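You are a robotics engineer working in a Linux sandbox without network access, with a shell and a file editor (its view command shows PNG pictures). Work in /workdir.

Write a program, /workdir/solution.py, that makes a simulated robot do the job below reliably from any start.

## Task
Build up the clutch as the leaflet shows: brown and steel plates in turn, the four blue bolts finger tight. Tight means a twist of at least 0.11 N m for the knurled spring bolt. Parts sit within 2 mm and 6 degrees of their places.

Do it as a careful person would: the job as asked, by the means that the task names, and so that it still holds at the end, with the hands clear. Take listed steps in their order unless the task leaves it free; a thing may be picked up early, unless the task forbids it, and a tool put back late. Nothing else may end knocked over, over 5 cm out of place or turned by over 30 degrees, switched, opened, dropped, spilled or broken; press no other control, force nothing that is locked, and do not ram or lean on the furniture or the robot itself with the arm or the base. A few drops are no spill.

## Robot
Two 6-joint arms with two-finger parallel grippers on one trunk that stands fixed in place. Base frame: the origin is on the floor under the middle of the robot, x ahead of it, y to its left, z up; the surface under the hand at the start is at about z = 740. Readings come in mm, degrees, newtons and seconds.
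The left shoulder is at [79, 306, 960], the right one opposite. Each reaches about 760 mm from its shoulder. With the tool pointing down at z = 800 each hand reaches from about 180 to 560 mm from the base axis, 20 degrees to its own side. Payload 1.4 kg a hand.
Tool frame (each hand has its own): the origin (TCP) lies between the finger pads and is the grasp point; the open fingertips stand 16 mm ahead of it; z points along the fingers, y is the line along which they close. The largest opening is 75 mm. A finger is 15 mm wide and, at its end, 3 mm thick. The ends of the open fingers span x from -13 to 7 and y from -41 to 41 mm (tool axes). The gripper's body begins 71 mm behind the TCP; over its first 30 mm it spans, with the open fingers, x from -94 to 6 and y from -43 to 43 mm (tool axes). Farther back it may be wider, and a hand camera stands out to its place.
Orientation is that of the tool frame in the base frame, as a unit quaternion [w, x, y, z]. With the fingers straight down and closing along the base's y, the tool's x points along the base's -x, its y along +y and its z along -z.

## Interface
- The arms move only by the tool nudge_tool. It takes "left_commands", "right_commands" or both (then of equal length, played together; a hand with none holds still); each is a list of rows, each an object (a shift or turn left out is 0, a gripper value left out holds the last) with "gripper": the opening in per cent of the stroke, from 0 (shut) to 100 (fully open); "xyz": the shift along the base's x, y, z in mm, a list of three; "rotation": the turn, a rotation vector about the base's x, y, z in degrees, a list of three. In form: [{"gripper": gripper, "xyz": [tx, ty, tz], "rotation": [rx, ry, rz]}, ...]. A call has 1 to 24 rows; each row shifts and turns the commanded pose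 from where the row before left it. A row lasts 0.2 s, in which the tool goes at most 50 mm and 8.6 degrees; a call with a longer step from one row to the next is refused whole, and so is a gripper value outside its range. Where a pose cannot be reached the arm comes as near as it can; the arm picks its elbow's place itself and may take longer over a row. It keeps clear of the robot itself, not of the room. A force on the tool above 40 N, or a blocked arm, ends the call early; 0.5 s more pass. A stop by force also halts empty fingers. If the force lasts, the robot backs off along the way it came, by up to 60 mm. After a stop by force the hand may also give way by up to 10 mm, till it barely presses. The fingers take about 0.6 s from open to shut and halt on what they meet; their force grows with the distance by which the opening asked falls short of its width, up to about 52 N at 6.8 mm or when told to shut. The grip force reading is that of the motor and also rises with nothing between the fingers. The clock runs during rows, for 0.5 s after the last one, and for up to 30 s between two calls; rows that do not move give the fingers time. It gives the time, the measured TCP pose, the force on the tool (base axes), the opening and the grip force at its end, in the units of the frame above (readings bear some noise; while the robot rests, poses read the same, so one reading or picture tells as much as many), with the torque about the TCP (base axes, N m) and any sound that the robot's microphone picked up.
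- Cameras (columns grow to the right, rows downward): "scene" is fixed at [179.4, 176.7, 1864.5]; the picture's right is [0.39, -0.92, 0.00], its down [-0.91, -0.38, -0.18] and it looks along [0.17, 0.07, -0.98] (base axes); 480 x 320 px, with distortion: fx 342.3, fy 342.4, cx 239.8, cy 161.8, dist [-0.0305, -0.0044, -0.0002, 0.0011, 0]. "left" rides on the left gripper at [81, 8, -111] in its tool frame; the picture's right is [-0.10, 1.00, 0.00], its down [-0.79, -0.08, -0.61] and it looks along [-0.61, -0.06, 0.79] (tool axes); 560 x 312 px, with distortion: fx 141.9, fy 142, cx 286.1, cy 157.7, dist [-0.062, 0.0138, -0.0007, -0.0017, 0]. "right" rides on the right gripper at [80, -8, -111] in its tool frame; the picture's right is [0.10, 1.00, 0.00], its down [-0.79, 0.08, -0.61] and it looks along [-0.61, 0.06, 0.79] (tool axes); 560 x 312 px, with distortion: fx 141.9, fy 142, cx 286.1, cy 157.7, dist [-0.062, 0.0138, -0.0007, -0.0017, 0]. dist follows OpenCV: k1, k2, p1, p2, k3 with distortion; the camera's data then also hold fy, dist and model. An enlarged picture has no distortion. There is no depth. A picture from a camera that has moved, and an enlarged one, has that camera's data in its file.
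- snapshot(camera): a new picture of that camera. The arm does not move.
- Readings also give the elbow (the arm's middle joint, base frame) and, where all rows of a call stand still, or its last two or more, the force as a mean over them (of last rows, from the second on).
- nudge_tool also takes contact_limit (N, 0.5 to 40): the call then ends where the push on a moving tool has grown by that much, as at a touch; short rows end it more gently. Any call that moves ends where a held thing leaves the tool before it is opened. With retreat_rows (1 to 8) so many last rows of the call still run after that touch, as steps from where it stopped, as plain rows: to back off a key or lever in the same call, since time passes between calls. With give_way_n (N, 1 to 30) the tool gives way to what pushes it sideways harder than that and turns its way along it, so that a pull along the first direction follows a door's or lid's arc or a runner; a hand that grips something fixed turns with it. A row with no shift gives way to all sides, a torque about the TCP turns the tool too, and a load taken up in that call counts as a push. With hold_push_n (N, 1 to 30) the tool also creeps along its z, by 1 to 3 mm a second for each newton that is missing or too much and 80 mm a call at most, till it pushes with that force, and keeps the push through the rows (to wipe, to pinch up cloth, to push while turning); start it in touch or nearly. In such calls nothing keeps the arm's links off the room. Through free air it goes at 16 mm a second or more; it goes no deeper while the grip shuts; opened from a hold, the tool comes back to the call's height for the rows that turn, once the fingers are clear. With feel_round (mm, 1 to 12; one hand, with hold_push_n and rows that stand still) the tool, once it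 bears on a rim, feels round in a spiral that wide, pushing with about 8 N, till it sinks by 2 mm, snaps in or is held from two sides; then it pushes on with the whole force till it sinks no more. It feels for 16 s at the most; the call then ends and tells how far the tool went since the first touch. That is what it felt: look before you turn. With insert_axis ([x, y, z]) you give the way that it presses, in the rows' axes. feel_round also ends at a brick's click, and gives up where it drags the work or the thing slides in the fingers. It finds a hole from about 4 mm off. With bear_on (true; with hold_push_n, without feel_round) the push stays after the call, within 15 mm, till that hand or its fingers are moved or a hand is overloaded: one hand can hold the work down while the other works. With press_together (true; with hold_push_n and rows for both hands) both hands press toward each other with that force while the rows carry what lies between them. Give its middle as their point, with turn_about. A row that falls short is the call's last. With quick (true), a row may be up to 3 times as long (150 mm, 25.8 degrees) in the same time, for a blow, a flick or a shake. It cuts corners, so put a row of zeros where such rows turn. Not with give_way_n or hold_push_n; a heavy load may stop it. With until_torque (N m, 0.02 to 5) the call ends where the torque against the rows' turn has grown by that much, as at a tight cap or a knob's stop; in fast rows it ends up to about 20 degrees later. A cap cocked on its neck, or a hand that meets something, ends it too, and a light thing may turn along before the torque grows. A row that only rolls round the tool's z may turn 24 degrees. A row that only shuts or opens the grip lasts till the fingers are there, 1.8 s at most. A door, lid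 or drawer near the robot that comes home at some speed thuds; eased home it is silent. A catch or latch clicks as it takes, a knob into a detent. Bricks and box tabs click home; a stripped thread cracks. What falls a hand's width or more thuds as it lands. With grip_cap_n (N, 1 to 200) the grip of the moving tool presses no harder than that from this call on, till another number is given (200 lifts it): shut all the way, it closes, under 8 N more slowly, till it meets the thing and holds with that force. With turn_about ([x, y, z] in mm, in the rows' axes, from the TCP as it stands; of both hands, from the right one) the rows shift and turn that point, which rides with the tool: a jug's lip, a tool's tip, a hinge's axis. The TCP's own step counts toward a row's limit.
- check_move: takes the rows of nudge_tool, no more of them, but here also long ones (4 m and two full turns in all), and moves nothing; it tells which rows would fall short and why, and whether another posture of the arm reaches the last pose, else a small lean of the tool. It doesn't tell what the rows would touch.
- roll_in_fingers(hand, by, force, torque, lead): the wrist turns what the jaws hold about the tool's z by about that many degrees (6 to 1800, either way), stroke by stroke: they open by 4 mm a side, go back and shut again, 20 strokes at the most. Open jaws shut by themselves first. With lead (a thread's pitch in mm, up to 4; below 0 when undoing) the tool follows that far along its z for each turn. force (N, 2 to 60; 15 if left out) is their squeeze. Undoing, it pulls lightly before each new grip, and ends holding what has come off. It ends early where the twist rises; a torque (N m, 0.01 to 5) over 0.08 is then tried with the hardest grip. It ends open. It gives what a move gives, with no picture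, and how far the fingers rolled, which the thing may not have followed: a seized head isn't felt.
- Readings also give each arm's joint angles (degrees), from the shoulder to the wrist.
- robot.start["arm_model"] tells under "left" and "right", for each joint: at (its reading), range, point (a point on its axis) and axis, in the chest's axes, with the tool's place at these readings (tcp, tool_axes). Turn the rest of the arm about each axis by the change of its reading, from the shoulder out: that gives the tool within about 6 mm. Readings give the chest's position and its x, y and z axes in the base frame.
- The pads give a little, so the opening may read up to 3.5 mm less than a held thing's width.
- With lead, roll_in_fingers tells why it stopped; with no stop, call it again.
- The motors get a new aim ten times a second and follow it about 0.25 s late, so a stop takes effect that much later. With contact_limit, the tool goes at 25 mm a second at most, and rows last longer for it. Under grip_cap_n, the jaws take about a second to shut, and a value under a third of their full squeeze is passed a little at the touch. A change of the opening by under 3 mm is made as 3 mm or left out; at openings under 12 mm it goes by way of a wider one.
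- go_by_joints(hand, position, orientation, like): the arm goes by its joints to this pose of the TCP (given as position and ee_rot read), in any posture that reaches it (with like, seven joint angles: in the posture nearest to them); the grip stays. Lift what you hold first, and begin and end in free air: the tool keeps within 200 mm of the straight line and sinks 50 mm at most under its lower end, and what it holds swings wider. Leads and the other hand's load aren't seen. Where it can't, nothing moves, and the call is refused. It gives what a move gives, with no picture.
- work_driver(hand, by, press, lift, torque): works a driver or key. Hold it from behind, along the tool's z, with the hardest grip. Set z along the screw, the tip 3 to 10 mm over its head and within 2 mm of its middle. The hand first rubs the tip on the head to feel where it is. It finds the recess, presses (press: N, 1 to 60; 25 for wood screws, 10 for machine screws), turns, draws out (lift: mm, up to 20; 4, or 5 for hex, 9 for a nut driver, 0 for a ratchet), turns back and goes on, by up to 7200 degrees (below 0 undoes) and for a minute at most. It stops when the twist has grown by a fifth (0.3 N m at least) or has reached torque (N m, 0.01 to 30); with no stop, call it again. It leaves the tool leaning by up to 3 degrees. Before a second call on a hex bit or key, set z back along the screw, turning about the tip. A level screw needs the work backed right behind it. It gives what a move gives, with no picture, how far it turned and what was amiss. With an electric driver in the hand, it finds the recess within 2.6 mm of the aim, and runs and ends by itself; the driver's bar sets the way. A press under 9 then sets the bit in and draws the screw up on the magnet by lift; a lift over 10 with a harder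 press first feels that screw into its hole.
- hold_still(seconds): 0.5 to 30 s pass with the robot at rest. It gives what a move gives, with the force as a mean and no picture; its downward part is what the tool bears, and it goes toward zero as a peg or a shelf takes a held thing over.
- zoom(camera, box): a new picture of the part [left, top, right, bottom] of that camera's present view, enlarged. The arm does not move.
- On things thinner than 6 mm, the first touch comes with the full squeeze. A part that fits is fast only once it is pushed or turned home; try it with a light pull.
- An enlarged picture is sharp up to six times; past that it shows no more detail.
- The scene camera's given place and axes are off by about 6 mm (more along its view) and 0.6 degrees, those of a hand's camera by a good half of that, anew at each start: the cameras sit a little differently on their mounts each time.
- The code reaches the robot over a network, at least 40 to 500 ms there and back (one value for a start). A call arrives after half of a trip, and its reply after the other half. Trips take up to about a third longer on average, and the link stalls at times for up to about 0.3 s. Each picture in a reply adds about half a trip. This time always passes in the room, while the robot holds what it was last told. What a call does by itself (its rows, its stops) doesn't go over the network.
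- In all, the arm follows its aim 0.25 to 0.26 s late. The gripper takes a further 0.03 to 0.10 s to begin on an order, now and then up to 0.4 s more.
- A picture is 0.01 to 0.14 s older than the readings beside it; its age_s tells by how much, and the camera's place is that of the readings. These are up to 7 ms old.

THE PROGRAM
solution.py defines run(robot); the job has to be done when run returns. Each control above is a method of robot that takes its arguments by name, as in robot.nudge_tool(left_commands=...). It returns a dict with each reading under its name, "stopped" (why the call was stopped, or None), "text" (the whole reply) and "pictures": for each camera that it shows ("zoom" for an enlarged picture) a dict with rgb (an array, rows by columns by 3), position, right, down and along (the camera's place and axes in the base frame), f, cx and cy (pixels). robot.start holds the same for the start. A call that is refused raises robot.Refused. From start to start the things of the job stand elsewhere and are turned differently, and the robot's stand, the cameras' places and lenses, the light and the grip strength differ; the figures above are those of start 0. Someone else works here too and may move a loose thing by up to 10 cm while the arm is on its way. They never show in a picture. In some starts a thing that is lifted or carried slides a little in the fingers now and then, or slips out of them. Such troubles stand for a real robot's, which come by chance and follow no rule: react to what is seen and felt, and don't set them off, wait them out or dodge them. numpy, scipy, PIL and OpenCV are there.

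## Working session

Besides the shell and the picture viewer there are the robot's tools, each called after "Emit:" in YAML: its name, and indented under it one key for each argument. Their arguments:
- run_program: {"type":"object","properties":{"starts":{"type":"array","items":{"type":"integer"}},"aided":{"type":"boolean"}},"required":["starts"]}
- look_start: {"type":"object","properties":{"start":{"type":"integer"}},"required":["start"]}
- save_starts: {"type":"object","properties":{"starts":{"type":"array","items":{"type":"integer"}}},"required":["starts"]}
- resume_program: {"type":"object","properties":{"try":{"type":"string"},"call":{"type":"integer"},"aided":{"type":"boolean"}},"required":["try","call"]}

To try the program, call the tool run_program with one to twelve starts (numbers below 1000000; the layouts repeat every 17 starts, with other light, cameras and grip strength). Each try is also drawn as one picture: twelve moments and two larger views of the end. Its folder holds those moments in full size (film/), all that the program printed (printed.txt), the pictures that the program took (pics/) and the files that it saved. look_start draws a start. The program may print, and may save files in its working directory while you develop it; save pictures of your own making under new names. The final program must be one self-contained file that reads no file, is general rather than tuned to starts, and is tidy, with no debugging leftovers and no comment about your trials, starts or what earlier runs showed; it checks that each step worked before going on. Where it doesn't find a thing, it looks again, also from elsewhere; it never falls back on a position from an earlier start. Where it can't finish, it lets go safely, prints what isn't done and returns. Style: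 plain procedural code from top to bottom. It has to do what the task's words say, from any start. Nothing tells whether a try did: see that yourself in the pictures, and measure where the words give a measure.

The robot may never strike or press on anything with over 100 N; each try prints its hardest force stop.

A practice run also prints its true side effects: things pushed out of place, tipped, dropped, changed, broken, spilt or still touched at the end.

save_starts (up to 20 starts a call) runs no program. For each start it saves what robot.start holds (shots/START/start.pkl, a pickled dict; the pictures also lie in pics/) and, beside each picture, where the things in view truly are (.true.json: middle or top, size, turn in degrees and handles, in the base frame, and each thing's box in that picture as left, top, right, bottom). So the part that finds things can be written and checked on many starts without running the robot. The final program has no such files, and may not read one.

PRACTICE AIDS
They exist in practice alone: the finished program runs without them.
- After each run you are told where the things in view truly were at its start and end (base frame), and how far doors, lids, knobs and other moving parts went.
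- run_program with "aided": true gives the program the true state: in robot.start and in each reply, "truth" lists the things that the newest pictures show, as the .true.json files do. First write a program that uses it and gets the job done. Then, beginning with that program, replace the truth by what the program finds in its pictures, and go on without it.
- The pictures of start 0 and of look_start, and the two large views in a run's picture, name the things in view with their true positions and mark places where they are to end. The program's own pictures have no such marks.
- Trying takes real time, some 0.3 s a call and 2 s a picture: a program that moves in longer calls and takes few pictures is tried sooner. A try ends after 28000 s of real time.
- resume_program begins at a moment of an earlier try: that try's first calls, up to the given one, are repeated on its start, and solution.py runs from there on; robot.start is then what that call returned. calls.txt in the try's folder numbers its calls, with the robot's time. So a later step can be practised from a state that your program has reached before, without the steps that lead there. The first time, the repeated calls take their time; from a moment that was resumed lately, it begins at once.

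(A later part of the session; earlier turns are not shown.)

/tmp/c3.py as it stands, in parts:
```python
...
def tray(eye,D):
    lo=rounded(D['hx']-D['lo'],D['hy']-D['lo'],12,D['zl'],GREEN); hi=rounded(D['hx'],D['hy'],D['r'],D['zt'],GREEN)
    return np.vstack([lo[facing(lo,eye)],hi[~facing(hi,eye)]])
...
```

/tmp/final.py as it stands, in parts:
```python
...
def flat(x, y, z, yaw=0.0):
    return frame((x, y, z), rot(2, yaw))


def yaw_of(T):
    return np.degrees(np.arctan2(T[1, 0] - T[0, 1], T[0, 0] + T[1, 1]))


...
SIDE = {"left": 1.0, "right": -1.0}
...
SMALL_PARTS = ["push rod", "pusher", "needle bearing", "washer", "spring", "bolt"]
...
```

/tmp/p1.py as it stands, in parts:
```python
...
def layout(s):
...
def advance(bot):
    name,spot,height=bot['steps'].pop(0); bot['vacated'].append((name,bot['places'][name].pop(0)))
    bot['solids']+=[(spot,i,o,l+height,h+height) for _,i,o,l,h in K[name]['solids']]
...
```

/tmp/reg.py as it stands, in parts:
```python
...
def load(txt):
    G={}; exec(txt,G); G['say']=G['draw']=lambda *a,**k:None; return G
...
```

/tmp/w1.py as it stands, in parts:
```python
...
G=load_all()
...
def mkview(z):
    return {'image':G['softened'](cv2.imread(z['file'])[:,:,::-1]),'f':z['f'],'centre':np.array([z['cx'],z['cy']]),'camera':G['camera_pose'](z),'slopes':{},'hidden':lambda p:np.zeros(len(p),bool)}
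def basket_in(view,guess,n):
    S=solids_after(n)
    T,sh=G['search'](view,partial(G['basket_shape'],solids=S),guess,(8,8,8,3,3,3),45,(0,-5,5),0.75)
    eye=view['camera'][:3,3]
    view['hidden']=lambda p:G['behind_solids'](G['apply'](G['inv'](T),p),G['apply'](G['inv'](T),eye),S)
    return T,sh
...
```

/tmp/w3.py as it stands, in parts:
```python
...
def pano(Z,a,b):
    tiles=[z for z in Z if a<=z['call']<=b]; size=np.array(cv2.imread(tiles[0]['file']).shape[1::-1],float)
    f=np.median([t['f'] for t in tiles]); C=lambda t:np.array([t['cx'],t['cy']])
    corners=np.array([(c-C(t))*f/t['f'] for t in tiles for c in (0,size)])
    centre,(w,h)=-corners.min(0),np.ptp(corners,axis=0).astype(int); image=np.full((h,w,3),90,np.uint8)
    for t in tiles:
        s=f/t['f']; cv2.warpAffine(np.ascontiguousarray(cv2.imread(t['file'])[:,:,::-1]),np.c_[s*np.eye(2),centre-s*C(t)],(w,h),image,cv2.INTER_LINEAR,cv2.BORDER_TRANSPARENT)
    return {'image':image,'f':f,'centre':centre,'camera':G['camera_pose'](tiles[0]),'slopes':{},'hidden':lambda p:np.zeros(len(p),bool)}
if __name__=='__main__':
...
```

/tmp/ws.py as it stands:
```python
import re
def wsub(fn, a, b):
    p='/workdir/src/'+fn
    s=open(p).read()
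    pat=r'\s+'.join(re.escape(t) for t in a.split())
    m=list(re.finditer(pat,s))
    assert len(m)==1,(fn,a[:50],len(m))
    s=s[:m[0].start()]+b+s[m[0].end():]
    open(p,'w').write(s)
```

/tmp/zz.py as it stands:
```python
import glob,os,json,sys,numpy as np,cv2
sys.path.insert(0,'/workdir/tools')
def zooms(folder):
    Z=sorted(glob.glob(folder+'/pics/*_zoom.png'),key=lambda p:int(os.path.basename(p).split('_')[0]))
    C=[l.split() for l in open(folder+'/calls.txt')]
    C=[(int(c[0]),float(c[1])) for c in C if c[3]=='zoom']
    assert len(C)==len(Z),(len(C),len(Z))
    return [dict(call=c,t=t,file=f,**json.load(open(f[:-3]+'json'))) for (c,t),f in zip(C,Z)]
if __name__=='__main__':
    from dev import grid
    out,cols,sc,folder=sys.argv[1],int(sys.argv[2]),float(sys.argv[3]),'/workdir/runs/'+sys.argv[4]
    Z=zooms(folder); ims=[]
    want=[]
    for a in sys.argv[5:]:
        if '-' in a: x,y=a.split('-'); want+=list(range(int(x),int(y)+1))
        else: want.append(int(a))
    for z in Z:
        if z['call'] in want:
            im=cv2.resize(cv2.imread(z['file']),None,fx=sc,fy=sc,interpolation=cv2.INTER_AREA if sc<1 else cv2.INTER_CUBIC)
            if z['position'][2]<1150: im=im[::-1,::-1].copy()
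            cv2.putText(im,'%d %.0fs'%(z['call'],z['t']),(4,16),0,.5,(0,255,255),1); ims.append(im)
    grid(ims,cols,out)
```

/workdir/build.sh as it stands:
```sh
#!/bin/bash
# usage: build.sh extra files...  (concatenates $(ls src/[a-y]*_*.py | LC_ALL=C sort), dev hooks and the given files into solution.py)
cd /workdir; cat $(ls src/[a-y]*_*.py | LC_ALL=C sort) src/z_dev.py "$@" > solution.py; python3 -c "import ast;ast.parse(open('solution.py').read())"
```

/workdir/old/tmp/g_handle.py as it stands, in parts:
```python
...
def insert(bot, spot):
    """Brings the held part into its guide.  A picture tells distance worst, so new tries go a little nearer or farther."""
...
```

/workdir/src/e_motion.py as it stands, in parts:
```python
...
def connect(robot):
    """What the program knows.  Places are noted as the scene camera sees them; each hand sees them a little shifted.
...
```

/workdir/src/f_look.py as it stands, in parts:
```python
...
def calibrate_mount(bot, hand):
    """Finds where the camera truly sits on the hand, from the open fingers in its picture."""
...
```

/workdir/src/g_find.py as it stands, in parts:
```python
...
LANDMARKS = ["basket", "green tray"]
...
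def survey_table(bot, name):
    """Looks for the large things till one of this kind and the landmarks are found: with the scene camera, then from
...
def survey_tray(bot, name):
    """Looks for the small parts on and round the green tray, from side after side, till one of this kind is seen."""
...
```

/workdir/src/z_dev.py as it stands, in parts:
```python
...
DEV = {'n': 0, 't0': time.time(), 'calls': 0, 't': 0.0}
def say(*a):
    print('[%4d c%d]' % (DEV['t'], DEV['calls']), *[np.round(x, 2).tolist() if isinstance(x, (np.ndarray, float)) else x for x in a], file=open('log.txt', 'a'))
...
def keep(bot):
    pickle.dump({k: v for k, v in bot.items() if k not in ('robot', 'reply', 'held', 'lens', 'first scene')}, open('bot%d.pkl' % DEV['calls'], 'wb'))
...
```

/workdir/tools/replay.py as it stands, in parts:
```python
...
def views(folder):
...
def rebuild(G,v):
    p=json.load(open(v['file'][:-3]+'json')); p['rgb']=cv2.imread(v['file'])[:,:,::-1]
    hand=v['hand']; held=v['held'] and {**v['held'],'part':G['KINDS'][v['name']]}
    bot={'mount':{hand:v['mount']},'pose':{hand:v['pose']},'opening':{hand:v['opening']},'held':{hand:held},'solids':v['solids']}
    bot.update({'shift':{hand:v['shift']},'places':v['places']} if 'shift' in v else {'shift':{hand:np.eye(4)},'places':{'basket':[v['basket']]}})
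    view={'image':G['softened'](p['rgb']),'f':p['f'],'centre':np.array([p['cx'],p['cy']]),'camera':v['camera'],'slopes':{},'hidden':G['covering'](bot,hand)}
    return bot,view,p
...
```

```bash
cd /workdir && sed -i "s/'camera':G\['camera_pose'\](z),/'camera':G['camera_pose'](z),'grey':np.ones(3),/" /tmp/w1.py && sed -i "s/'camera':G\['camera_pose'\](tiles\[0\]),/'camera':G['camera_pose'](tiles[0]),'grey':np.ones(3),/" /tmp/w3.py && sed -i "s/'slopes':{},'hidden':G\['covering'\](bot,hand)}/'slopes':{},'grey':np.ones(3),'hidden':G['covering'](bot,hand)}/" tools/replay.py && python3 - <<'EOF'
import json,glob,numpy as np,re
for s in range(600,640):
    try: p=json.load(open('shots/%d/pics/000_scene.json'%s))
    except Exception: continue
    print(s,s%17,np.round(p['position']).tolist())
EOF
cat > /tmp/w5.py <<'EOF'
exec(open('/tmp/w1.py').read().split("if __name__")[0])
def stat(view,kind,T,m=0.0):
    wall=G['near_arc'](13,kind['top']/2,G['ANY'],G['apply'](G['inv'](T),view['camera'][:3,3]))
    P=G['apply'](T,np.vstack([wall]+[G['arc'](r,kind['top'],G['ANY'],step=3) for r in (7,9.5,12)])[:,:3])
    r,_,b=G['colours_at'](view,P).T
    return np.percentile(((r-b)/(r+b+20)-m*(np.arange(len(P))<len(wall)))*~view['hidden'](P),85)
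def basket_view(v):
    bot,view,p=rebuild(G,v)
    B,sh=G['search'](view,partial(G['basket_shape'],solids=v['solids']),v['shift']@v['places']['basket'][0],(8,8,8,3,3,3),12,(0,),0.75)
    bot['shift']['left']=B@G['inv'](v['places']['basket'][0]); view['hidden']=G['covering'](bot,'left'); return bot,view,B
Z={z['call']:z for z in zooms('/workdir/runs/038_start513')}
for c in (319,321,323,326):
    view=mkview(Z[c]); B,sh=basket_in(view,G['flat'](502,132,740,-7),10); bot={'shift':{'left':np.eye(4)},'places':{'basket':[B]}}
    G['learn_grey'](bot,view); view['grey']=bot['grey']; print(c,bot['grey'].round(2),G['sits'](view,'washer',B@G['flat'](0,0,47.9),0.12))
for d in sorted(glob.glob('/workdir/runs/03[45]_start*')):
    V=views(d); line=d[-12:]
    v=[v for v in V if v['step']==5 and v['hand']=='left'][-1]; bot,view,B=basket_view(v); G['learn_grey'](bot,view); grey=bot['grey']; line+=' grey %.2f %.2f'%(grey[0],grey[2])
    for n,name in ((9,'needle bearing'),(10,'washer')):
        v=[v for v in V if v['step']==n and v['hand']=='left'][-1]; bot,view,B=basket_view(v); view['grey']=grey
        seat=B@G['flat'](0,0,G['STEPS'][n][2]); part=G['KINDS'][name]
        pose,share=G['refit'](view,part['bare'],seat,(0.7,0.7,1,1,1,2),first=(5,4))
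        line+=' | %s %s %.2f'%(name[:6],G['sits'](view,name,seat,0.12),stat(view,part,pose,0.13*(n==10)))
        if n==9: line+=' as washer %s'%G['sits'](view,'washer',B@G['flat'](0,0,47.9),0.2)
    # on the tray: the pictures of look_round for the bearing
    for v in [v for v in V if v['step']==9 and any('find' in l and 'needle' in l for l in v['log'])][:1]:
        bot,view,p=rebuild(G,v); view['grey']=grey; tray=v['shift']@v['places']['green tray'][0]
        for name in ('needle bearing','washer'):
            K=G['KINDS'][name]; G2=G['right_metal']; G['right_metal']=lambda *a:True
            y={'needle bearing':-26,'washer':-78}[name]; s=1 if abs(G['wrap'](G['yaw_of'](tray)))<90 else -1
            pose,sh=G['search'](view,K['shape'],tray@G['flat'](-44*s,y*s,11),(8,8,5,1.5,1.5,10),12,(0,),0.9); G['right_metal']=G2
            line+=' | tray %s sh %.2f %.2f'%(name[:6],sh,stat(view,K,pose))
    print(line,flush=True)
EOF
timeout 300 python3 /tmp/w5.py
```

```text
600 5 [170.0, 91.0, 1868.0]
601 6 [206.0, -57.0, 1805.0]
602 7 [297.0, 311.0, 1858.0]
603 8 [274.0, 168.0, 1867.0]
604 9 [227.0, 199.0, 1880.0]
605 10 [74.0, 1.0, 1827.0]
606 11 [150.0, 145.0, 1853.0]
607 12 [101.0, 1241.0, 1550.0]
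608 13 [255.0, 329.0, 1833.0]
609 14 [218.0, 139.0, 1886.0]
610 15 [106.0, 905.0, 1424.0]
611 16 [260.0, 174.0, 1842.0]
612 0 [163.0, 40.0, 1833.0]
613 1 [-219.0, 1146.0, 1591.0]
614 2 [165.0, -127.0, 1811.0]
615 3 [111.0, 933.0, 1402.0]
616 4 [330.0, 130.0, 1893.0]
617 5 [123.0, 161.0, 1864.0]
618 6 [120.0, 224.0, 1828.0]
619 7 [34.0, 792.0, 1493.0]
319 [1.11 1.   0.91] True
321 [1.11 1.   0.91] True
323 [1.11 1.   0.91] True
326 [1.11 1.   0.92] True
034_start102 grey 1.00 1.00 | needle True 0.37 as washer False | washer True -0.01 | tray needle sh 1.00 0.43 | tray washer sh 0.98 -0.03
034_start103 grey 1.04 0.97 | needle True 0.30 as washer False | washer False 0.07 | tray needle sh 0.35 0.02 | tray washer sh 0.12 0.03
034_start104 grey 1.02 1.00 | needle True 0.14 as washer True | washer True -0.00 | tray needle sh 1.00 0.35 | tray washer sh 0.97 -0.00
034_start105 grey 1.04 0.97 | needle True 0.36 as washer False | washer True -0.00 | tray needle sh 1.00 0.31 | tray washer sh 0.97 -0.02
034_start106 grey 1.01 0.97 | needle True 0.33 as washer False | washer True 0.00 | tray needle sh 1.00 0.42 | tray washer sh 0.95 -0.00
034_start107 grey 1.02 0.99 | needle True 0.36 as washer False | washer True -0.00 | tray needle sh 1.00 0.41 | tray washer sh 1.00 -0.02
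034_start109 grey 1.00 1.00 | needle True 0.24 as washer False | washer True -0.00 | tray needle sh 1.00 0.32 | tray washer sh 0.97 -0.00
034_start111 grey 1.03 0.98 | needle True 0.19 as washer False | washer True 0.00 | tray needle sh 1.00 0.40 | tray washer sh 0.97 -0.01
034_start112 grey 1.00 1.01 | needle True 0.35 as washer False | washer True 0.01 | tray needle sh 1.00 0.39 | tray washer sh 1.00 -0.02
034_start116 grey 1.03 1.00 | needle True 0.31 as washer False | washer True -0.00 | tray needle sh 1.00 0.43 | tray washer sh 0.99 -0.01
034_start117 grey 1.05 0.94 | needle True 0.30 as washer False | washer True 0.00 | tray needle sh 1.00 0.49 | tray washer sh 0.98 -0.02
034_start118 grey 0.98 1.06 | needle True 0.29 as washer False | washer True 0.02 | tray needle sh 1.00 0.35 | tray washer sh 0.89 0.03
035_start341 grey 1.04 0.99 | needle True 0.36 as washer False | washer True -0.00
035_start342 grey 1.04 0.99 | needle True 0.32 as washer False | washer True 0.00 | tray needle sh 1.00 0.48 | tray washer sh 1.00 -0.02
035_start344 grey 1.01 0.93 | needle True 0.28 as washer False | washer True 0.00 | tray needle sh 0.94 0.32 | tray washer sh 0.96 -0.02
035_start345 grey 0.96 1.05 | needle True 0.36 as washer False | washer True 0.04 | tray needle sh 1.00 0.37 | tray washer sh 0.93 0.00
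035_start347 grey 1.01 0.98 | needle True 0.20 as washer True | washer True -0.00 | tray needle sh 1.00 0.43 | tray washer sh 1.00 -0.00
035_start349 grey 1.03 0.98 | needle True 0.19 as washer True | washer True -0.00 | tray needle sh 1.00 0.43 | tray washer sh 0.92 -0.02
035_start350 grey 1.00 1.00 | needle True 0.24 as washer False | washer True 0.01 | tray needle sh 1.00 0.42 | tray washer sh 1.00 0.01
035_start352 grey 1.03 0.98 | needle True 0.26 as washer False | washer True 0.01 | tray needle sh 1.00 0.46 | tray washer sh 1.00 0.00
035_start353 grey 1.01 0.99 | needle True 0.25 as washer False | washer True -0.00 | tray needle sh 1.00 0.38 | tray washer sh 1.00 -0.01
035_start354 grey 0.99 0.98 | needle True 0.36 as washer False | washer True 0.00 | tray needle sh 1.00 0.42 | tray washer sh 0.96 -0.02
035_start355 grey 0.96 1.03 | needle True 0.27 as washer False | washer True 0.02 | tray needle sh 1.00 0.41 | tray washer sh 0.98 0.03
035_start356 grey 1.03 0.95 | needle True 0.30 as washer False | washer True 0.00 | tray needle sh 1.00 0.40 | tray washer sh 0.86 -0.03
```

```bash
cd /workdir && cat > /tmp/fix3.py <<'EOF'
exec(open('/tmp/ws.py').read())
wsub('g_find.py','''85) > 0.12)''','''85) > 0.1)''')
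wsub('ha_seat.py','''MIRRORED = {"washer": 0.13}''','''MIRRORED = {"washer": 0.14}''')
EOF
python3 /tmp/fix3.py; cat > /tmp/run39.py <<'EOF'


def run(robot):
    bot = connect(robot)
    for hand in SIDE: calibrate_mount(bot, hand)
    show = lambda: {n: [np.round(T[:2, 3]).astype(int).tolist() + [round(yaw_of(T))] * (n in LANDMARKS) for T in v] for n, v in bot['places'].items() if v}
    survey_table(bot, 'brown plate'); say('PLACES', show())
    print('t', DEV['t'], {n: len(v) for n, v in bot['places'].items() if v}, show()['basket'], show().get('green tray'))
    survey_tray(bot, 'push rod'); say('PLACES', show())
    print('t', DEV['t'], {n: len(v) for n, v in bot['places'].items() if v and n in SMALL_PARTS}, show().get('push rod'))
    keep(bot)
    raise SystemError('end of the survey test')
EOF
./build.sh /tmp/run39.py; cat > /tmp/p3.py <<'EOF'
# routes for plates that have slipped: at their source and along the way
import sys; LAY=[int(a) for a in sys.argv[1:]]; sys.argv=sys.argv[:1]; exec(open('/tmp/p1.py').read().split("if __name__")[0])
rng=np.random.default_rng(0)
for s in LAY:
    bot=layout(s); out=[]; t0=time.time(); n=0
    while len(bot['steps'])>8:
        name,spot,h=bot['steps'][0]
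        if name in ('brown plate','steel plate','pressure plate'):
            src=bot['places'][name].pop(0); bot['vacated'].append((name,src)); B=bot['places']['basket'][0]
            for f,tilt in ((0,0),(0,0),(0,13),(0.3,0),(0.5,13)):
                p=src[:2,3]+f*(B[:2,3]-src[:2,3])+rng.normal(0,12,2)
                if np.hypot(*(p-B[:2,3]))<140: continue
                part=G['fallen_parts'](name,tilt)[0]; T=flat(*p,0,rng.uniform(0,360))@G['frame'](R=G['rot'](1,tilt))@flat(0,0,0,rng.uniform(0,360))
                T=G['raised'](T,(751 if tilt==0 and name!='pressure plate' else 744)-G['lowest_of'](part,T))
                things=[e for e in G['noted_parts'](bot) if e[0] in G['SMALL_PARTS']]
                far=G['distance_from']('left',T)>635+65*(name=='brown plate'); n+=1
                try: G['choose_route'](bot,part,T,things,G['basket_target'](bot,part,spot),far)
                except RuntimeError as e: out.append('%s%d %s t%d'%(name[:3],20-len(bot['steps']),p.round().tolist(),tilt))
            bot['vacated'].pop(); bot['places'][name].insert(0,src)
        advance(bot)
    print(s,'%.0fs'%(time.time()-t0),n,'fails:',out,flush=True)
EOF
(OMP_NUM_THREADS=1 nice python3 /tmp/p3.py 16 4 2 14 9 15 13 0 1 3 5 6 7 8 10 11 12 > /tmp/p3.txt 2>&1 &)
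```

```text
(no output)
```

Emit:
run_program:
  starts: [510,512,607,610,613,615,619,523,353,109]
  aided: true

```text
start 510: the program crashed; ended at 96 s after 70 calls; force stops 0; side effects: none; picture: runs/040_start510/film.png
truly, at the start (base frame, mm): clutch basket on its stand middle [499.0, 291.0, 773.0], turned -92.0 degrees; brown friction plate middle [469.0, 674.0, 752.0], turned -68.0 degrees; steel drive plate middle [477.0, 47.0, 752.0], turned -90.0 degrees; brown friction plate middle [468.0, 520.0, 752.0], turned -68.0 degrees; steel drive plate middle [323.0, 47.0, 752.0], turned -90.0 degrees; brown friction plate middle [315.0, 675.0, 752.0], turned -68.0 degrees; steel drive plate middle [323.0, -107.0, 752.0], turned -90.0 degrees; brown friction plate middle [314.0, 521.0, 752.0], turned -68.0 degrees; clutch push rod middle [271.0, 372.0, 762.0], turned -97.0 degrees; clutch pusher middle [264.0, 321.0, 754.0], turned -97.0 degrees; needle thrust bearing middle [258.0, 269.0, 752.0], turned -97.0 degrees; thrust washer middle [251.0, 217.0, 752.0], turned -97.0 degrees; red pressure plate middle [477.0, -107.0, 761.0], turned -90.0 degrees; clutch spring middle [358.0, 361.0, 759.0], turned -97.0 degrees; clutch spring middle [352.0, 310.0, 759.0], turned -97.0 degrees; clutch spring middle [345.0, 258.0, 759.0], turned -97.0 degrees
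truly, at the end (base frame, mm): clutch basket on its stand middle [499.0, 291.0, 773.0], turned -92.0 degrees; brown friction plate middle [469.0, 674.0, 752.0], turned -68.0 degrees; steel drive plate middle [477.0, 47.0, 752.0], turned -90.0 degrees; brown friction plate middle [468.0, 520.0, 752.0], turned -68.0 degrees; steel drive plate middle [323.0, 47.0, 752.0], turned -90.0 degrees; brown friction plate middle [315.0, 675.0, 752.0], turned -68.0 degrees; steel drive plate middle [323.0, -107.0, 752.0], turned -90.0 degrees; brown friction plate middle [314.0, 521.0, 752.0], turned -68.0 degrees; clutch pusher middle [264.0, 321.0, 754.0], turned -97.0 degrees; needle thrust bearing middle [258.0, 269.0, 752.0], turned -97.0 degrees; thrust washer middle [251.0, 217.0, 752.0], turned -97.0 degrees; red pressure plate middle [477.0, -107.0, 761.0], turned -90.0 degrees; clutch spring middle [358.0, 361.0, 759.0], turned -97.0 degrees; clutch spring middle [352.0, 310.0, 759.0], turned -97.0 degrees; clutch spring middle [345.0, 258.0, 759.0], turned -97.0 degrees; clutch spring middle [339.0, 206.0, 759.0], turned -97.0 degrees
t 82.3 {'basket': 1, 'green tray': 1, 'brown plate': 4, 'steel plate': 3, 'pressure plate': 1} [[506, 296, -1]] [[312, 290, -7]]
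t 86.8 {'push rod': 1, 'pusher': 1, 'needle bearing': 1, 'washer': 1, 'spring': 4, 'bolt': 4} [[278, 372]]
Traceback (most recent call last):
  File "solution.py", line 2499, in run
    raise SystemError('end of the survey test')
SystemError: end of the survey test

start 512: the program crashed; ended at 61 s after 71 calls; force stops 0; side effects: none; picture: runs/040_start512/film.png
truly, at the start (base frame, mm): clutch basket on its stand middle [590.0, 79.0, 773.0], turned -92.0 degrees; brown friction plate middle [584.0, 459.0, 752.0], turned -62.0 degrees; steel drive plate middle [577.0, -153.0, 752.0], turned -90.0 degrees; brown friction plate middle [598.0, 306.0, 752.0], turned -62.0 degrees; steel drive plate middle [423.0, -153.0, 752.0], turned -90.0 degrees; brown friction plate middle [430.0, 445.0, 752.0], turned -62.0 degrees; steel drive plate middle [423.0, -307.0, 752.0], turned -90.0 degrees; brown friction plate middle [444.0, 292.0, 752.0], turned -62.0 degrees; clutch push rod middle [359.0, 143.0, 762.0], turned -93.0 degrees; clutch pusher middle [357.0, 91.0, 754.0], turned -93.0 degrees; needle thrust bearing middle [354.0, 39.0, 752.0], turned -93.0 degrees; thrust washer middle [352.0, -13.0, 752.0], turned -93.0 degrees; red pressure plate middle [577.0, -307.0, 761.0], turned -90.0 degrees; clutch spring middle [456.0, 158.0, 759.0], turned 66.0 degrees; clutch spring middle [458.0, 73.0, 759.0], turned 35.0 degrees; clutch spring middle [442.0, 35.0, 759.0], turned -93.0 degrees
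truly, at the end (base frame, mm): clutch basket on its stand middle [590.0, 79.0, 773.0], turned -92.0 degrees; brown friction plate middle [584.0, 459.0, 752.0], turned -62.0 degrees; steel drive plate middle [577.0, -153.0, 752.0], turned -90.0 degrees; brown friction plate middle [598.0, 306.0, 752.0], turned -62.0 degrees; steel drive plate middle [423.0, -153.0, 752.0], turned -90.0 degrees; brown friction plate middle [430.0, 445.0, 752.0], turned -62.0 degrees; steel drive plate middle [423.0, -307.0, 752.0], turned -90.0 degrees; brown friction plate middle [444.0, 292.0, 752.0], turned -62.0 degrees; clutch pusher middle [357.0, 91.0, 754.0], turned -93.0 degrees; needle thrust bearing middle [354.0, 39.0, 752.0], turned -93.0 degrees; thrust washer middle [352.0, -13.0, 752.0], turned -93.0 degrees; red pressure plate middle [577.0, -307.0, 761.0], turned -90.0 degrees; clutch spring middle [456.0, 158.0, 759.0], turned 66.0 degrees; clutch spring middle [458.0, 73.0, 759.0], turned 35.0 degrees; clutch spring middle [442.0, 35.0, 759.0], turned -93.0 degrees; clutch spring middle [454.0, -1.0, 759.0], turned 75.0 degrees
t 54.0 {'basket': 1, 'green tray': 1, 'brown plate': 4, 'steel plate': 3, 'pressure plate': 1} [[587, 78, -2]] [[398, 57, -3]]
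t 57.8 {'push rod': 1, 'pusher': 1, 'needle bearing': 1, 'washer': 1, 'spring': 3, 'bolt': 4} [[355, 138]]
Traceback (most recent call last):
  File "solution.py", line 2499, in run
    raise SystemError('end of the survey test')
SystemError: end of the survey test

start 607: the program crashed; ended at 66 s after 50 calls; force stops 0; side effects: none; picture: runs/040_start607/film.png
truly, at the start (base frame, mm): clutch basket on its stand middle [501.0, 97.0, 773.0], turned -75.0 degrees; brown friction plate middle [480.0, 509.0, 752.0], turned -63.0 degrees; steel drive plate middle [477.0, -103.0, 752.0], turned -90.0 degrees; brown friction plate middle [491.0, 355.0, 752.0], turned -63.0 degrees; steel drive plate middle [323.0, -103.0, 752.0], turned -90.0 degrees; brown friction plate middle [326.0, 498.0, 752.0], turned -63.0 degrees; steel drive plate middle [323.0, -257.0, 752.0], turned -90.0 degrees; brown friction plate middle [337.0, 344.0, 752.0], turned -63.0 degrees; clutch push rod middle [269.0, 188.0, 762.0], turned -90.0 degrees; clutch pusher middle [269.0, 136.0, 754.0], turned -90.0 degrees; needle thrust bearing middle [270.0, 84.0, 752.0], turned -90.0 degrees; thrust washer middle [270.0, 32.0, 752.0], turned -90.0 degrees; red pressure plate middle [477.0, -257.0, 761.0], turned -90.0 degrees; clutch spring middle [357.0, 189.0, 759.0], turned -90.0 degrees; clutch spring middle [357.0, 137.0, 759.0], turned -90.0 degrees; clutch spring middle [420.0, 222.0, 755.0], turned -133.0 degrees
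truly, at the end (base frame, mm): clutch basket on its stand middle [501.0, 97.0, 773.0], turned -75.0 degrees; brown friction plate middle [480.0, 509.0, 752.0], turned -63.0 degrees; steel drive plate middle [477.0, -103.0, 752.0], turned -90.0 degrees; brown friction plate middle [491.0, 355.0, 752.0], turned -63.0 degrees; steel drive plate middle [323.0, -103.0, 752.0], turned -90.0 degrees; brown friction plate middle [326.0, 498.0, 752.0], turned -63.0 degrees; steel drive plate middle [323.0, -257.0, 752.0], turned -90.0 degrees; brown friction plate middle [337.0, 344.0, 752.0], turned -63.0 degrees; clutch pusher middle [269.0, 136.0, 754.0], turned -90.0 degrees; needle thrust bearing middle [270.0, 84.0, 752.0], turned -90.0 degrees; thrust washer middle [270.0, 32.0, 752.0], turned -90.0 degrees; red pressure plate middle [477.0, -257.0, 761.0], turned -90.0 degrees; clutch spring middle [357.0, 189.0, 759.0], turned -90.0 degrees; clutch spring middle [357.0, 137.0, 759.0], turned -90.0 degrees; clutch spring middle [420.0, 222.0, 755.0], turned -133.0 degrees; clutch spring middle [358.0, 33.0, 759.0], turned -90.0 degrees
t 54.7 {'basket': 1, 'green tray': 1, 'brown plate': 4, 'steel plate': 3, 'pressure plate': 1} [[499, 105, 15]] [[311, 119, 0]]
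t 58.3 {'push rod': 1, 'pusher': 1, 'needle bearing': 1, 'washer': 1, 'spring': 4, 'bolt': 4} [[267, 195]]
Traceback (most recent call last):
  File "solution.py", line 2499, in run
    raise SystemError('end of the survey test')
SystemError: end of the survey test

start 610: the program crashed; ended at 58 s after 49 calls; force stops 0; side effects: none; picture: runs/040_start610/film.png
truly, at the start (base frame, mm): clutch basket on its stand middle [598.0, 157.0, 773.0], turned -88.0 degrees; brown friction plate middle [581.0, 523.0, 752.0], turned -65.0 degrees; steel drive plate middle [577.0, -103.0, 752.0], turned -90.0 degrees; brown friction plate middle [587.0, 369.0, 752.0], turned -65.0 degrees; steel drive plate middle [423.0, -103.0, 752.0], turned -90.0 degrees; brown friction plate middle [428.0, 517.0, 752.0], turned -65.0 degrees; steel drive plate middle [423.0, -257.0, 752.0], turned -90.0 degrees; brown friction plate middle [433.0, 363.0, 752.0], turned -65.0 degrees; clutch pusher middle [350.0, 151.0, 754.0], turned -94.0 degrees; needle thrust bearing middle [346.0, 99.0, 752.0], turned -94.0 degrees; thrust washer middle [343.0, 47.0, 752.0], turned -94.0 degrees; red pressure plate middle [596.0, -258.0, 761.0], turned -5.0 degrees; clutch spring middle [441.0, 196.0, 759.0], turned -94.0 degrees; clutch spring middle [438.0, 145.0, 759.0], turned -94.0 degrees; clutch spring middle [434.0, 93.0, 759.0], turned -94.0 degrees; clutch spring middle [442.0, 23.0, 759.0], turned -137.0 degrees
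truly, at the end (base frame, mm): clutch basket on its stand middle [598.0, 157.0, 773.0], turned -88.0 degrees; brown friction plate middle [581.0, 523.0, 752.0], turned -65.0 degrees; steel drive plate middle [577.0, -103.0, 752.0], turned -90.0 degrees; brown friction plate middle [587.0, 369.0, 752.0], turned -65.0 degrees; steel drive plate middle [423.0, -103.0, 752.0], turned -90.0 degrees; brown friction plate middle [428.0, 517.0, 752.0], turned -65.0 degrees; steel drive plate middle [423.0, -257.0, 752.0], turned -90.0 degrees; brown friction plate middle [433.0, 363.0, 752.0], turned -65.0 degrees; clutch pusher middle [350.0, 151.0, 754.0], turned -94.0 degrees; needle thrust bearing middle [346.0, 99.0, 752.0], turned -94.0 degrees; thrust washer middle [343.0, 47.0, 752.0], turned -94.0 degrees; red pressure plate middle [596.0, -258.0, 761.0], turned -5.0 degrees; clutch spring middle [441.0, 196.0, 759.0], turned -94.0 degrees; clutch spring middle [438.0, 145.0, 759.0], turned -94.0 degrees; clutch spring middle [434.0, 93.0, 759.0], turned -94.0 degrees; clutch spring middle [442.0, 23.0, 759.0], turned -137.0 degrees
t 48.5 {'basket': 1, 'green tray': 1, 'brown plate': 4, 'steel plate': 3, 'pressure plate': 1} [[594, 167, 2]] [[390, 128, -4]]
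t 52.9 {'push rod': 1, 'pusher': 1, 'needle bearing': 1, 'washer': 1, 'spring': 4, 'bolt': 4} [[349, 209]]
Traceback (most recent call last):
  File "solution.py", line 2499, in run
    raise SystemError('end of the survey test')
SystemError: end of the survey test

start 613: the program crashed; ended at 91 s after 67 calls; force stops 0; side effects: none; picture: runs/040_start613/film.png
truly, at the start (base frame, mm): clutch basket on its stand middle [501.0, 162.0, 773.0], turned -91.0 degrees; brown friction plate middle [491.0, 566.0, 752.0], turned -70.0 degrees; steel drive plate middle [477.0, -53.0, 752.0], turned -90.0 degrees; brown friction plate middle [485.0, 412.0, 752.0], turned -70.0 degrees; steel drive plate middle [323.0, -53.0, 752.0], turned -90.0 degrees; brown friction plate middle [337.0, 572.0, 752.0], turned -70.0 degrees; steel drive plate middle [323.0, -207.0, 752.0], turned -90.0 degrees; brown friction plate middle [331.0, 418.0, 752.0], turned -70.0 degrees; clutch push rod middle [256.0, 269.0, 762.0], turned -90.0 degrees; clutch pusher middle [256.0, 217.0, 754.0], turned -90.0 degrees; needle thrust bearing middle [256.0, 165.0, 752.0], turned -90.0 degrees; thrust washer middle [256.0, 113.0, 752.0], turned -90.0 degrees; red pressure plate middle [455.0, -188.0, 761.0], turned 89.0 degrees; clutch spring middle [344.0, 269.0, 759.0], turned -90.0 degrees; clutch spring middle [344.0, 217.0, 759.0], turned -90.0 degrees; clutch spring middle [344.0, 181.0, 759.0], turned 113.0 degrees
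truly, at the end (base frame, mm): clutch basket on its stand middle [501.0, 162.0, 773.0], turned -91.0 degrees; brown friction plate middle [491.0, 566.0, 752.0], turned -70.0 degrees; steel drive plate middle [477.0, -53.0, 752.0], turned -90.0 degrees; brown friction plate middle [485.0, 412.0, 752.0], turned -70.0 degrees; steel drive plate middle [323.0, -53.0, 752.0], turned -90.0 degrees; brown friction plate middle [337.0, 572.0, 752.0], turned -70.0 degrees; steel drive plate middle [323.0, -207.0, 752.0], turned -90.0 degrees; brown friction plate middle [331.0, 418.0, 752.0], turned -70.0 degrees; clutch pusher middle [256.0, 217.0, 754.0], turned -90.0 degrees; needle thrust bearing middle [256.0, 165.0, 752.0], turned -90.0 degrees; thrust washer middle [256.0, 113.0, 752.0], turned -90.0 degrees; red pressure plate middle [455.0, -188.0, 761.0], turned 89.0 degrees; clutch spring middle [344.0, 269.0, 759.0], turned -90.0 degrees; clutch spring middle [344.0, 217.0, 759.0], turned -90.0 degrees; clutch spring middle [344.0, 181.0, 759.0], turned 113.0 degrees; clutch spring middle [344.0, 113.0, 759.0], turned -90.0 degrees
t 79.0 {'basket': 1, 'green tray': 1, 'brown plate': 4, 'steel plate': 2, 'pressure plate': 1} [[507, 163, -1]] [[307, 192, 0]]
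t 83.1 {'push rod': 1, 'pusher': 1, 'needle bearing': 1, 'washer': 1, 'spring': 1, 'bolt': 4} [[264, 268]]
Traceback (most recent call last):
  File "solution.py", line 2499, in run
    raise SystemError('end of the survey test')
SystemError: end of the survey test

start 615: the program crashed; ended at 68 s after 50 calls; force stops 0; side effects: none; picture: runs/040_start615/film.png
truly, at the start (base frame, mm): clutch basket on its stand middle [502.0, 132.0, 773.0], turned -97.0 degrees; brown friction plate middle [480.0, 503.0, 752.0], turned -65.0 degrees; steel drive plate middle [477.0, -103.0, 752.0], turned -90.0 degrees; brown friction plate middle [488.0, 349.0, 752.0], turned -65.0 degrees; steel drive plate middle [323.0, -103.0, 752.0], turned -90.0 degrees; brown friction plate middle [327.0, 496.0, 752.0], turned -65.0 degrees; steel drive plate middle [323.0, -257.0, 752.0], turned -90.0 degrees; brown friction plate middle [334.0, 342.0, 752.0], turned -65.0 degrees; clutch push rod middle [273.0, 202.0, 762.0], turned -95.0 degrees; clutch pusher middle [269.0, 150.0, 754.0], turned -95.0 degrees; needle thrust bearing middle [264.0, 98.0, 752.0], turned -95.0 degrees; thrust washer middle [260.0, 47.0, 752.0], turned -95.0 degrees; red pressure plate middle [477.0, -257.0, 761.0], turned -90.0 degrees; clutch spring middle [361.0, 195.0, 759.0], turned -95.0 degrees; clutch spring middle [356.0, 143.0, 759.0], turned -95.0 degrees; clutch spring middle [352.0, 91.0, 759.0], turned -95.0 degrees
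truly, at the end (base frame, mm): clutch basket on its stand middle [502.0, 132.0, 773.0], turned -97.0 degrees; brown friction plate middle [480.0, 503.0, 752.0], turned -65.0 degrees; steel drive plate middle [477.0, -103.0, 752.0], turned -90.0 degrees; brown friction plate middle [488.0, 349.0, 752.0], turned -65.0 degrees; steel drive plate middle [323.0, -103.0, 752.0], turned -90.0 degrees; brown friction plate middle [327.0, 496.0, 752.0], turned -65.0 degrees; steel drive plate middle [323.0, -257.0, 752.0], turned -90.0 degrees; brown friction plate middle [334.0, 342.0, 752.0], turned -65.0 degrees; clutch push rod middle [273.0, 202.0, 762.0], turned -95.0 degrees; clutch pusher middle [269.0, 150.0, 754.0], turned -95.0 degrees; needle thrust bearing middle [264.0, 98.0, 752.0], turned -95.0 degrees; thrust washer middle [260.0, 47.0, 752.0], turned -95.0 degrees; red pressure plate middle [477.0, -257.0, 761.0], turned -90.0 degrees; clutch spring middle [361.0, 195.0, 759.0], turned -95.0 degrees; clutch spring middle [356.0, 143.0, 759.0], turned -95.0 degrees; clutch spring middle [352.0, 91.0, 759.0], turned -95.0 degrees
t 57.8 {'basket': 1, 'green tray': 1, 'brown plate': 4, 'steel plate': 3, 'pressure plate': 1} [[490, 129, -8]] [[298, 119, -5]]
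t 61.3 {'push rod': 1, 'pusher': 1, 'needle bearing': 1, 'washer': 1, 'spring': 4, 'bolt': 4} [[261, 200]]
Traceback (most recent call last):
  File "solution.py", line 2499, in run
    raise SystemError('end of the survey test')
SystemError: end of the survey test

start 619: the program crashed; ended at 73 s after 50 calls; force stops 0; side effects: none; picture: runs/040_start619/film.png
truly, at the start (base frame, mm): clutch basket on its stand middle [548.0, 131.0, 773.0], turned -82.0 degrees; brown friction plate middle [512.0, 496.0, 752.0], turned -70.0 degrees; steel drive plate middle [527.0, -103.0, 752.0], turned -90.0 degrees; brown friction plate middle [506.0, 342.0, 752.0], turned -70.0 degrees; steel drive plate middle [373.0, -103.0, 752.0], turned -90.0 degrees; brown friction plate middle [358.0, 502.0, 752.0], turned -70.0 degrees; steel drive plate middle [373.0, -257.0, 752.0], turned -90.0 degrees; brown friction plate middle [352.0, 348.0, 752.0], turned -70.0 degrees; clutch push rod middle [319.0, 197.0, 762.0], turned -89.0 degrees; clutch pusher middle [320.0, 145.0, 754.0], turned -89.0 degrees; needle thrust bearing middle [321.0, 93.0, 752.0], turned -89.0 degrees; thrust washer middle [322.0, 41.0, 752.0], turned -89.0 degrees; red pressure plate middle [517.0, -244.0, 761.0], turned 14.0 degrees; clutch spring middle [407.0, 199.0, 759.0], turned -89.0 degrees; clutch spring middle [408.0, 147.0, 759.0], turned -89.0 degrees; clutch spring middle [399.0, 75.0, 759.0], turned 157.0 degrees
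truly, at the end (base frame, mm): clutch basket on its stand middle [548.0, 131.0, 773.0], turned -82.0 degrees; brown friction plate middle [512.0, 496.0, 752.0], turned -70.0 degrees; steel drive plate middle [527.0, -103.0, 752.0], turned -90.0 degrees; brown friction plate middle [506.0, 342.0, 752.0], turned -70.0 degrees; steel drive plate middle [373.0, -103.0, 752.0], turned -90.0 degrees; brown friction plate middle [358.0, 502.0, 752.0], turned -70.0 degrees; steel drive plate middle [373.0, -257.0, 752.0], turned -90.0 degrees; brown friction plate middle [352.0, 348.0, 752.0], turned -70.0 degrees; clutch pusher middle [320.0, 145.0, 754.0], turned -89.0 degrees; needle thrust bearing middle [321.0, 93.0, 752.0], turned -89.0 degrees; thrust washer middle [322.0, 41.0, 752.0], turned -89.0 degrees; red pressure plate middle [517.0, -244.0, 761.0], turned 14.0 degrees; clutch spring middle [407.0, 199.0, 759.0], turned -89.0 degrees; clutch spring middle [408.0, 147.0, 759.0], turned -89.0 degrees; clutch spring middle [399.0, 75.0, 759.0], turned 157.0 degrees; clutch spring middle [410.0, 43.0, 759.0], turned -89.0 degrees
t 59.4 {'basket': 1, 'green tray': 1, 'brown plate': 3, 'steel plate': 3, 'pressure plate': 1} [[553, 134, 9]] [[370, 122, 2]]
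t 63.3 {'push rod': 1, 'pusher': 1, 'needle bearing': 1, 'washer': 1, 'spring': 4, 'bolt': 4} [[322, 199]]
Traceback (most recent call last):
  File "solution.py", line 2499, in run
    raise SystemError('end of the survey test')
SystemError: end of the survey test

start 523: the program crashed; ended at 54 s after 43 calls; force stops 0; side effects: none; picture: runs/040_start523/film.png
truly, at the start (base frame, mm): clutch basket on its stand middle [534.0, 54.0, 773.0], turned -83.0 degrees; brown friction plate middle [561.0, 424.0, 752.0], turned -69.0 degrees; steel drive plate middle [527.0, -203.0, 752.0], turned -90.0 degrees; brown friction plate middle [557.0, 270.0, 752.0], turned -69.0 degrees; steel drive plate middle [373.0, -203.0, 752.0], turned -90.0 degrees; brown friction plate middle [407.0, 428.0, 752.0], turned -69.0 degrees; steel drive plate middle [373.0, -357.0, 752.0], turned -90.0 degrees; brown friction plate middle [403.0, 274.0, 752.0], turned -69.0 degrees; clutch push rod middle [314.0, 98.0, 762.0], turned -90.0 degrees; clutch pusher middle [314.0, 46.0, 754.0], turned -90.0 degrees; needle thrust bearing middle [314.0, -6.0, 752.0], turned -90.0 degrees; thrust washer middle [314.0, -58.0, 752.0], turned -90.0 degrees; red pressure plate middle [527.0, -357.0, 761.0], turned -90.0 degrees; clutch spring middle [402.0, 98.0, 759.0], turned -90.0 degrees; clutch spring middle [414.0, 50.0, 759.0], turned 30.0 degrees; clutch spring middle [402.0, -6.0, 759.0], turned -90.0 degrees
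truly, at the end (base frame, mm): clutch basket on its stand middle [534.0, 54.0, 773.0], turned -83.0 degrees; brown friction plate middle [561.0, 424.0, 752.0], turned -69.0 degrees; steel drive plate middle [527.0, -203.0, 752.0], turned -90.0 degrees; brown friction plate middle [557.0, 270.0, 752.0], turned -69.0 degrees; steel drive plate middle [373.0, -203.0, 752.0], turned -90.0 degrees; brown friction plate middle [407.0, 428.0, 752.0], turned -69.0 degrees; steel drive plate middle [373.0, -357.0, 752.0], turned -90.0 degrees; brown friction plate middle [403.0, 274.0, 752.0], turned -69.0 degrees; clutch push rod middle [314.0, 98.0, 762.0], turned -90.0 degrees; clutch pusher middle [314.0, 46.0, 754.0], turned -90.0 degrees; needle thrust bearing middle [314.0, -6.0, 752.0], turned -90.0 degrees; thrust washer middle [314.0, -58.0, 752.0], turned -90.0 degrees; red pressure plate middle [527.0, -357.0, 761.0], turned -90.0 degrees; clutch spring middle [402.0, 98.0, 759.0], turned -90.0 degrees; clutch spring middle [414.0, 50.0, 759.0], turned 30.0 degrees; clutch spring middle [402.0, -6.0, 759.0], turned -90.0 degrees
t 45.4 {'basket': 1, 'green tray': 1, 'brown plate': 4, 'steel plate': 3, 'pressure plate': 1} [[523, 63, 7]] [[348, 29, 0]]
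t 49.4 {'push rod': 1, 'pusher': 1, 'needle bearing': 1, 'washer': 1, 'spring': 3, 'bolt': 4} [[302, 107]]
Traceback (most recent call last):
  File "solution.py", line 2499, in run
    raise SystemError('end of the survey test')
SystemError: end of the survey test

start 353: the program crashed; ended at 59 s after 47 calls; force stops 0; side effects: none; picture: runs/040_start353/film.png
truly, at the start (base frame, mm): clutch basket on its stand middle [534.0, 54.0, 773.0], turned -83.0 degrees; brown friction plate middle [561.0, 424.0, 752.0], turned -69.0 degrees; steel drive plate middle [527.0, -203.0, 752.0], turned -90.0 degrees; brown friction plate middle [557.0, 270.0, 752.0], turned -69.0 degrees; steel drive plate middle [373.0, -203.0, 752.0], turned -90.0 degrees; brown friction plate middle [407.0, 428.0, 752.0], turned -69.0 degrees; steel drive plate middle [373.0, -357.0, 752.0], turned -90.0 degrees; brown friction plate middle [403.0, 275.0, 752.0], turned -69.0 degrees; clutch push rod middle [314.0, 98.0, 762.0], turned -90.0 degrees; clutch pusher middle [314.0, 46.0, 754.0], turned -90.0 degrees; needle thrust bearing middle [314.0, -6.0, 752.0], turned -90.0 degrees; thrust washer middle [314.0, -58.0, 752.0], turned -90.0 degrees; red pressure plate middle [527.0, -357.0, 761.0], turned -90.0 degrees; clutch spring middle [402.0, 98.0, 759.0], turned -90.0 degrees; clutch spring middle [414.0, 50.0, 759.0], turned 30.0 degrees; clutch spring middle [402.0, -6.0, 759.0], turned -90.0 degrees
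truly, at the end (base frame, mm): clutch basket on its stand middle [534.0, 54.0, 773.0], turned -83.0 degrees; brown friction plate middle [561.0, 424.0, 752.0], turned -69.0 degrees; steel drive plate middle [527.0, -203.0, 752.0], turned -90.0 degrees; brown friction plate middle [557.0, 270.0, 752.0], turned -69.0 degrees; steel drive plate middle [373.0, -203.0, 752.0], turned -90.0 degrees; brown friction plate middle [407.0, 428.0, 752.0], turned -69.0 degrees; steel drive plate middle [373.0, -357.0, 752.0], turned -90.0 degrees; brown friction plate middle [403.0, 275.0, 752.0], turned -69.0 degrees; clutch push rod middle [314.0, 98.0, 762.0], turned -90.0 degrees; clutch pusher middle [314.0, 46.0, 754.0], turned -90.0 degrees; needle thrust bearing middle [314.0, -6.0, 752.0], turned -90.0 degrees; thrust washer middle [314.0, -58.0, 752.0], turned -90.0 degrees; red pressure plate middle [527.0, -357.0, 761.0], turned -90.0 degrees; clutch spring middle [402.0, 98.0, 759.0], turned -90.0 degrees; clutch spring middle [414.0, 50.0, 759.0], turned 30.0 degrees; clutch spring middle [402.0, -6.0, 759.0], turned -90.0 degrees
t 50.6 {'basket': 1, 'green tray': 1, 'brown plate': 4, 'steel plate': 3, 'pressure plate': 1} [[530, 49, 7]] [[355, 18, 0]]
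t 54.0 {'push rod': 1, 'pusher': 1, 'needle bearing': 1, 'washer': 1, 'spring': 3, 'bolt': 4} [[309, 97]]
Traceback (most recent call last):
  File "solution.py", line 2499, in run
    raise SystemError('end of the survey test')
SystemError: end of the survey test

start 109: the program crashed; ended at 61 s after 47 calls; force stops 0; side effects: none; picture: runs/040_start109/film.png
truly, at the start (base frame, mm): clutch basket on its stand middle [548.0, 131.0, 773.0], turned -82.0 degrees; brown friction plate middle [512.0, 496.0, 752.0], turned -70.0 degrees; steel drive plate middle [527.0, -103.0, 752.0], turned -90.0 degrees; brown friction plate middle [506.0, 342.0, 752.0], turned -70.0 degrees; steel drive plate middle [373.0, -103.0, 752.0], turned -90.0 degrees; brown friction plate middle [358.0, 502.0, 752.0], turned -70.0 degrees; steel drive plate middle [373.0, -257.0, 752.0], turned -90.0 degrees; brown friction plate middle [352.0, 348.0, 752.0], turned -70.0 degrees; clutch push rod middle [319.0, 197.0, 762.0], turned -89.0 degrees; clutch pusher middle [320.0, 145.0, 754.0], turned -89.0 degrees; needle thrust bearing middle [321.0, 93.0, 752.0], turned -89.0 degrees; thrust washer middle [322.0, 41.0, 752.0], turned -89.0 degrees; red pressure plate middle [517.0, -244.0, 761.0], turned 14.0 degrees; clutch spring middle [407.0, 199.0, 759.0], turned -89.0 degrees; clutch spring middle [408.0, 147.0, 759.0], turned -89.0 degrees; clutch spring middle [399.0, 75.0, 759.0], turned 157.0 degrees
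truly, at the end (base frame, mm): clutch basket on its stand middle [548.0, 131.0, 773.0], turned -82.0 degrees; brown friction plate middle [512.0, 496.0, 752.0], turned -70.0 degrees; steel drive plate middle [527.0, -103.0, 752.0], turned -90.0 degrees; brown friction plate middle [506.0, 342.0, 752.0], turned -70.0 degrees; steel drive plate middle [373.0, -103.0, 752.0], turned -90.0 degrees; brown friction plate middle [358.0, 502.0, 752.0], turned -70.0 degrees; steel drive plate middle [373.0, -257.0, 752.0], turned -90.0 degrees; brown friction plate middle [352.0, 348.0, 752.0], turned -70.0 degrees; clutch push rod middle [319.0, 197.0, 762.0], turned -89.0 degrees; clutch pusher middle [320.0, 145.0, 754.0], turned -89.0 degrees; needle thrust bearing middle [321.0, 93.0, 752.0], turned -89.0 degrees; thrust washer middle [322.0, 41.0, 752.0], turned -89.0 degrees; red pressure plate middle [517.0, -244.0, 761.0], turned 14.0 degrees; clutch spring middle [407.0, 199.0, 759.0], turned -89.0 degrees; clutch spring middle [408.0, 147.0, 759.0], turned -89.0 degrees; clutch spring middle [399.0, 75.0, 759.0], turned 157.0 degrees
t 54.8 {'basket': 1, 'green tray': 1, 'brown plate': 4, 'steel plate': 2} [[565, 117, 9]] [[381, 105, 2]]
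t 58.3 {'push rod': 1, 'pusher': 1, 'needle bearing': 1, 'washer': 1, 'spring': 4, 'bolt': 4} [[334, 181]]
Traceback (most recent call last):
  File "solution.py", line 2499, in run
    raise SystemError('end of the survey test')
SystemError: end of the survey test
```

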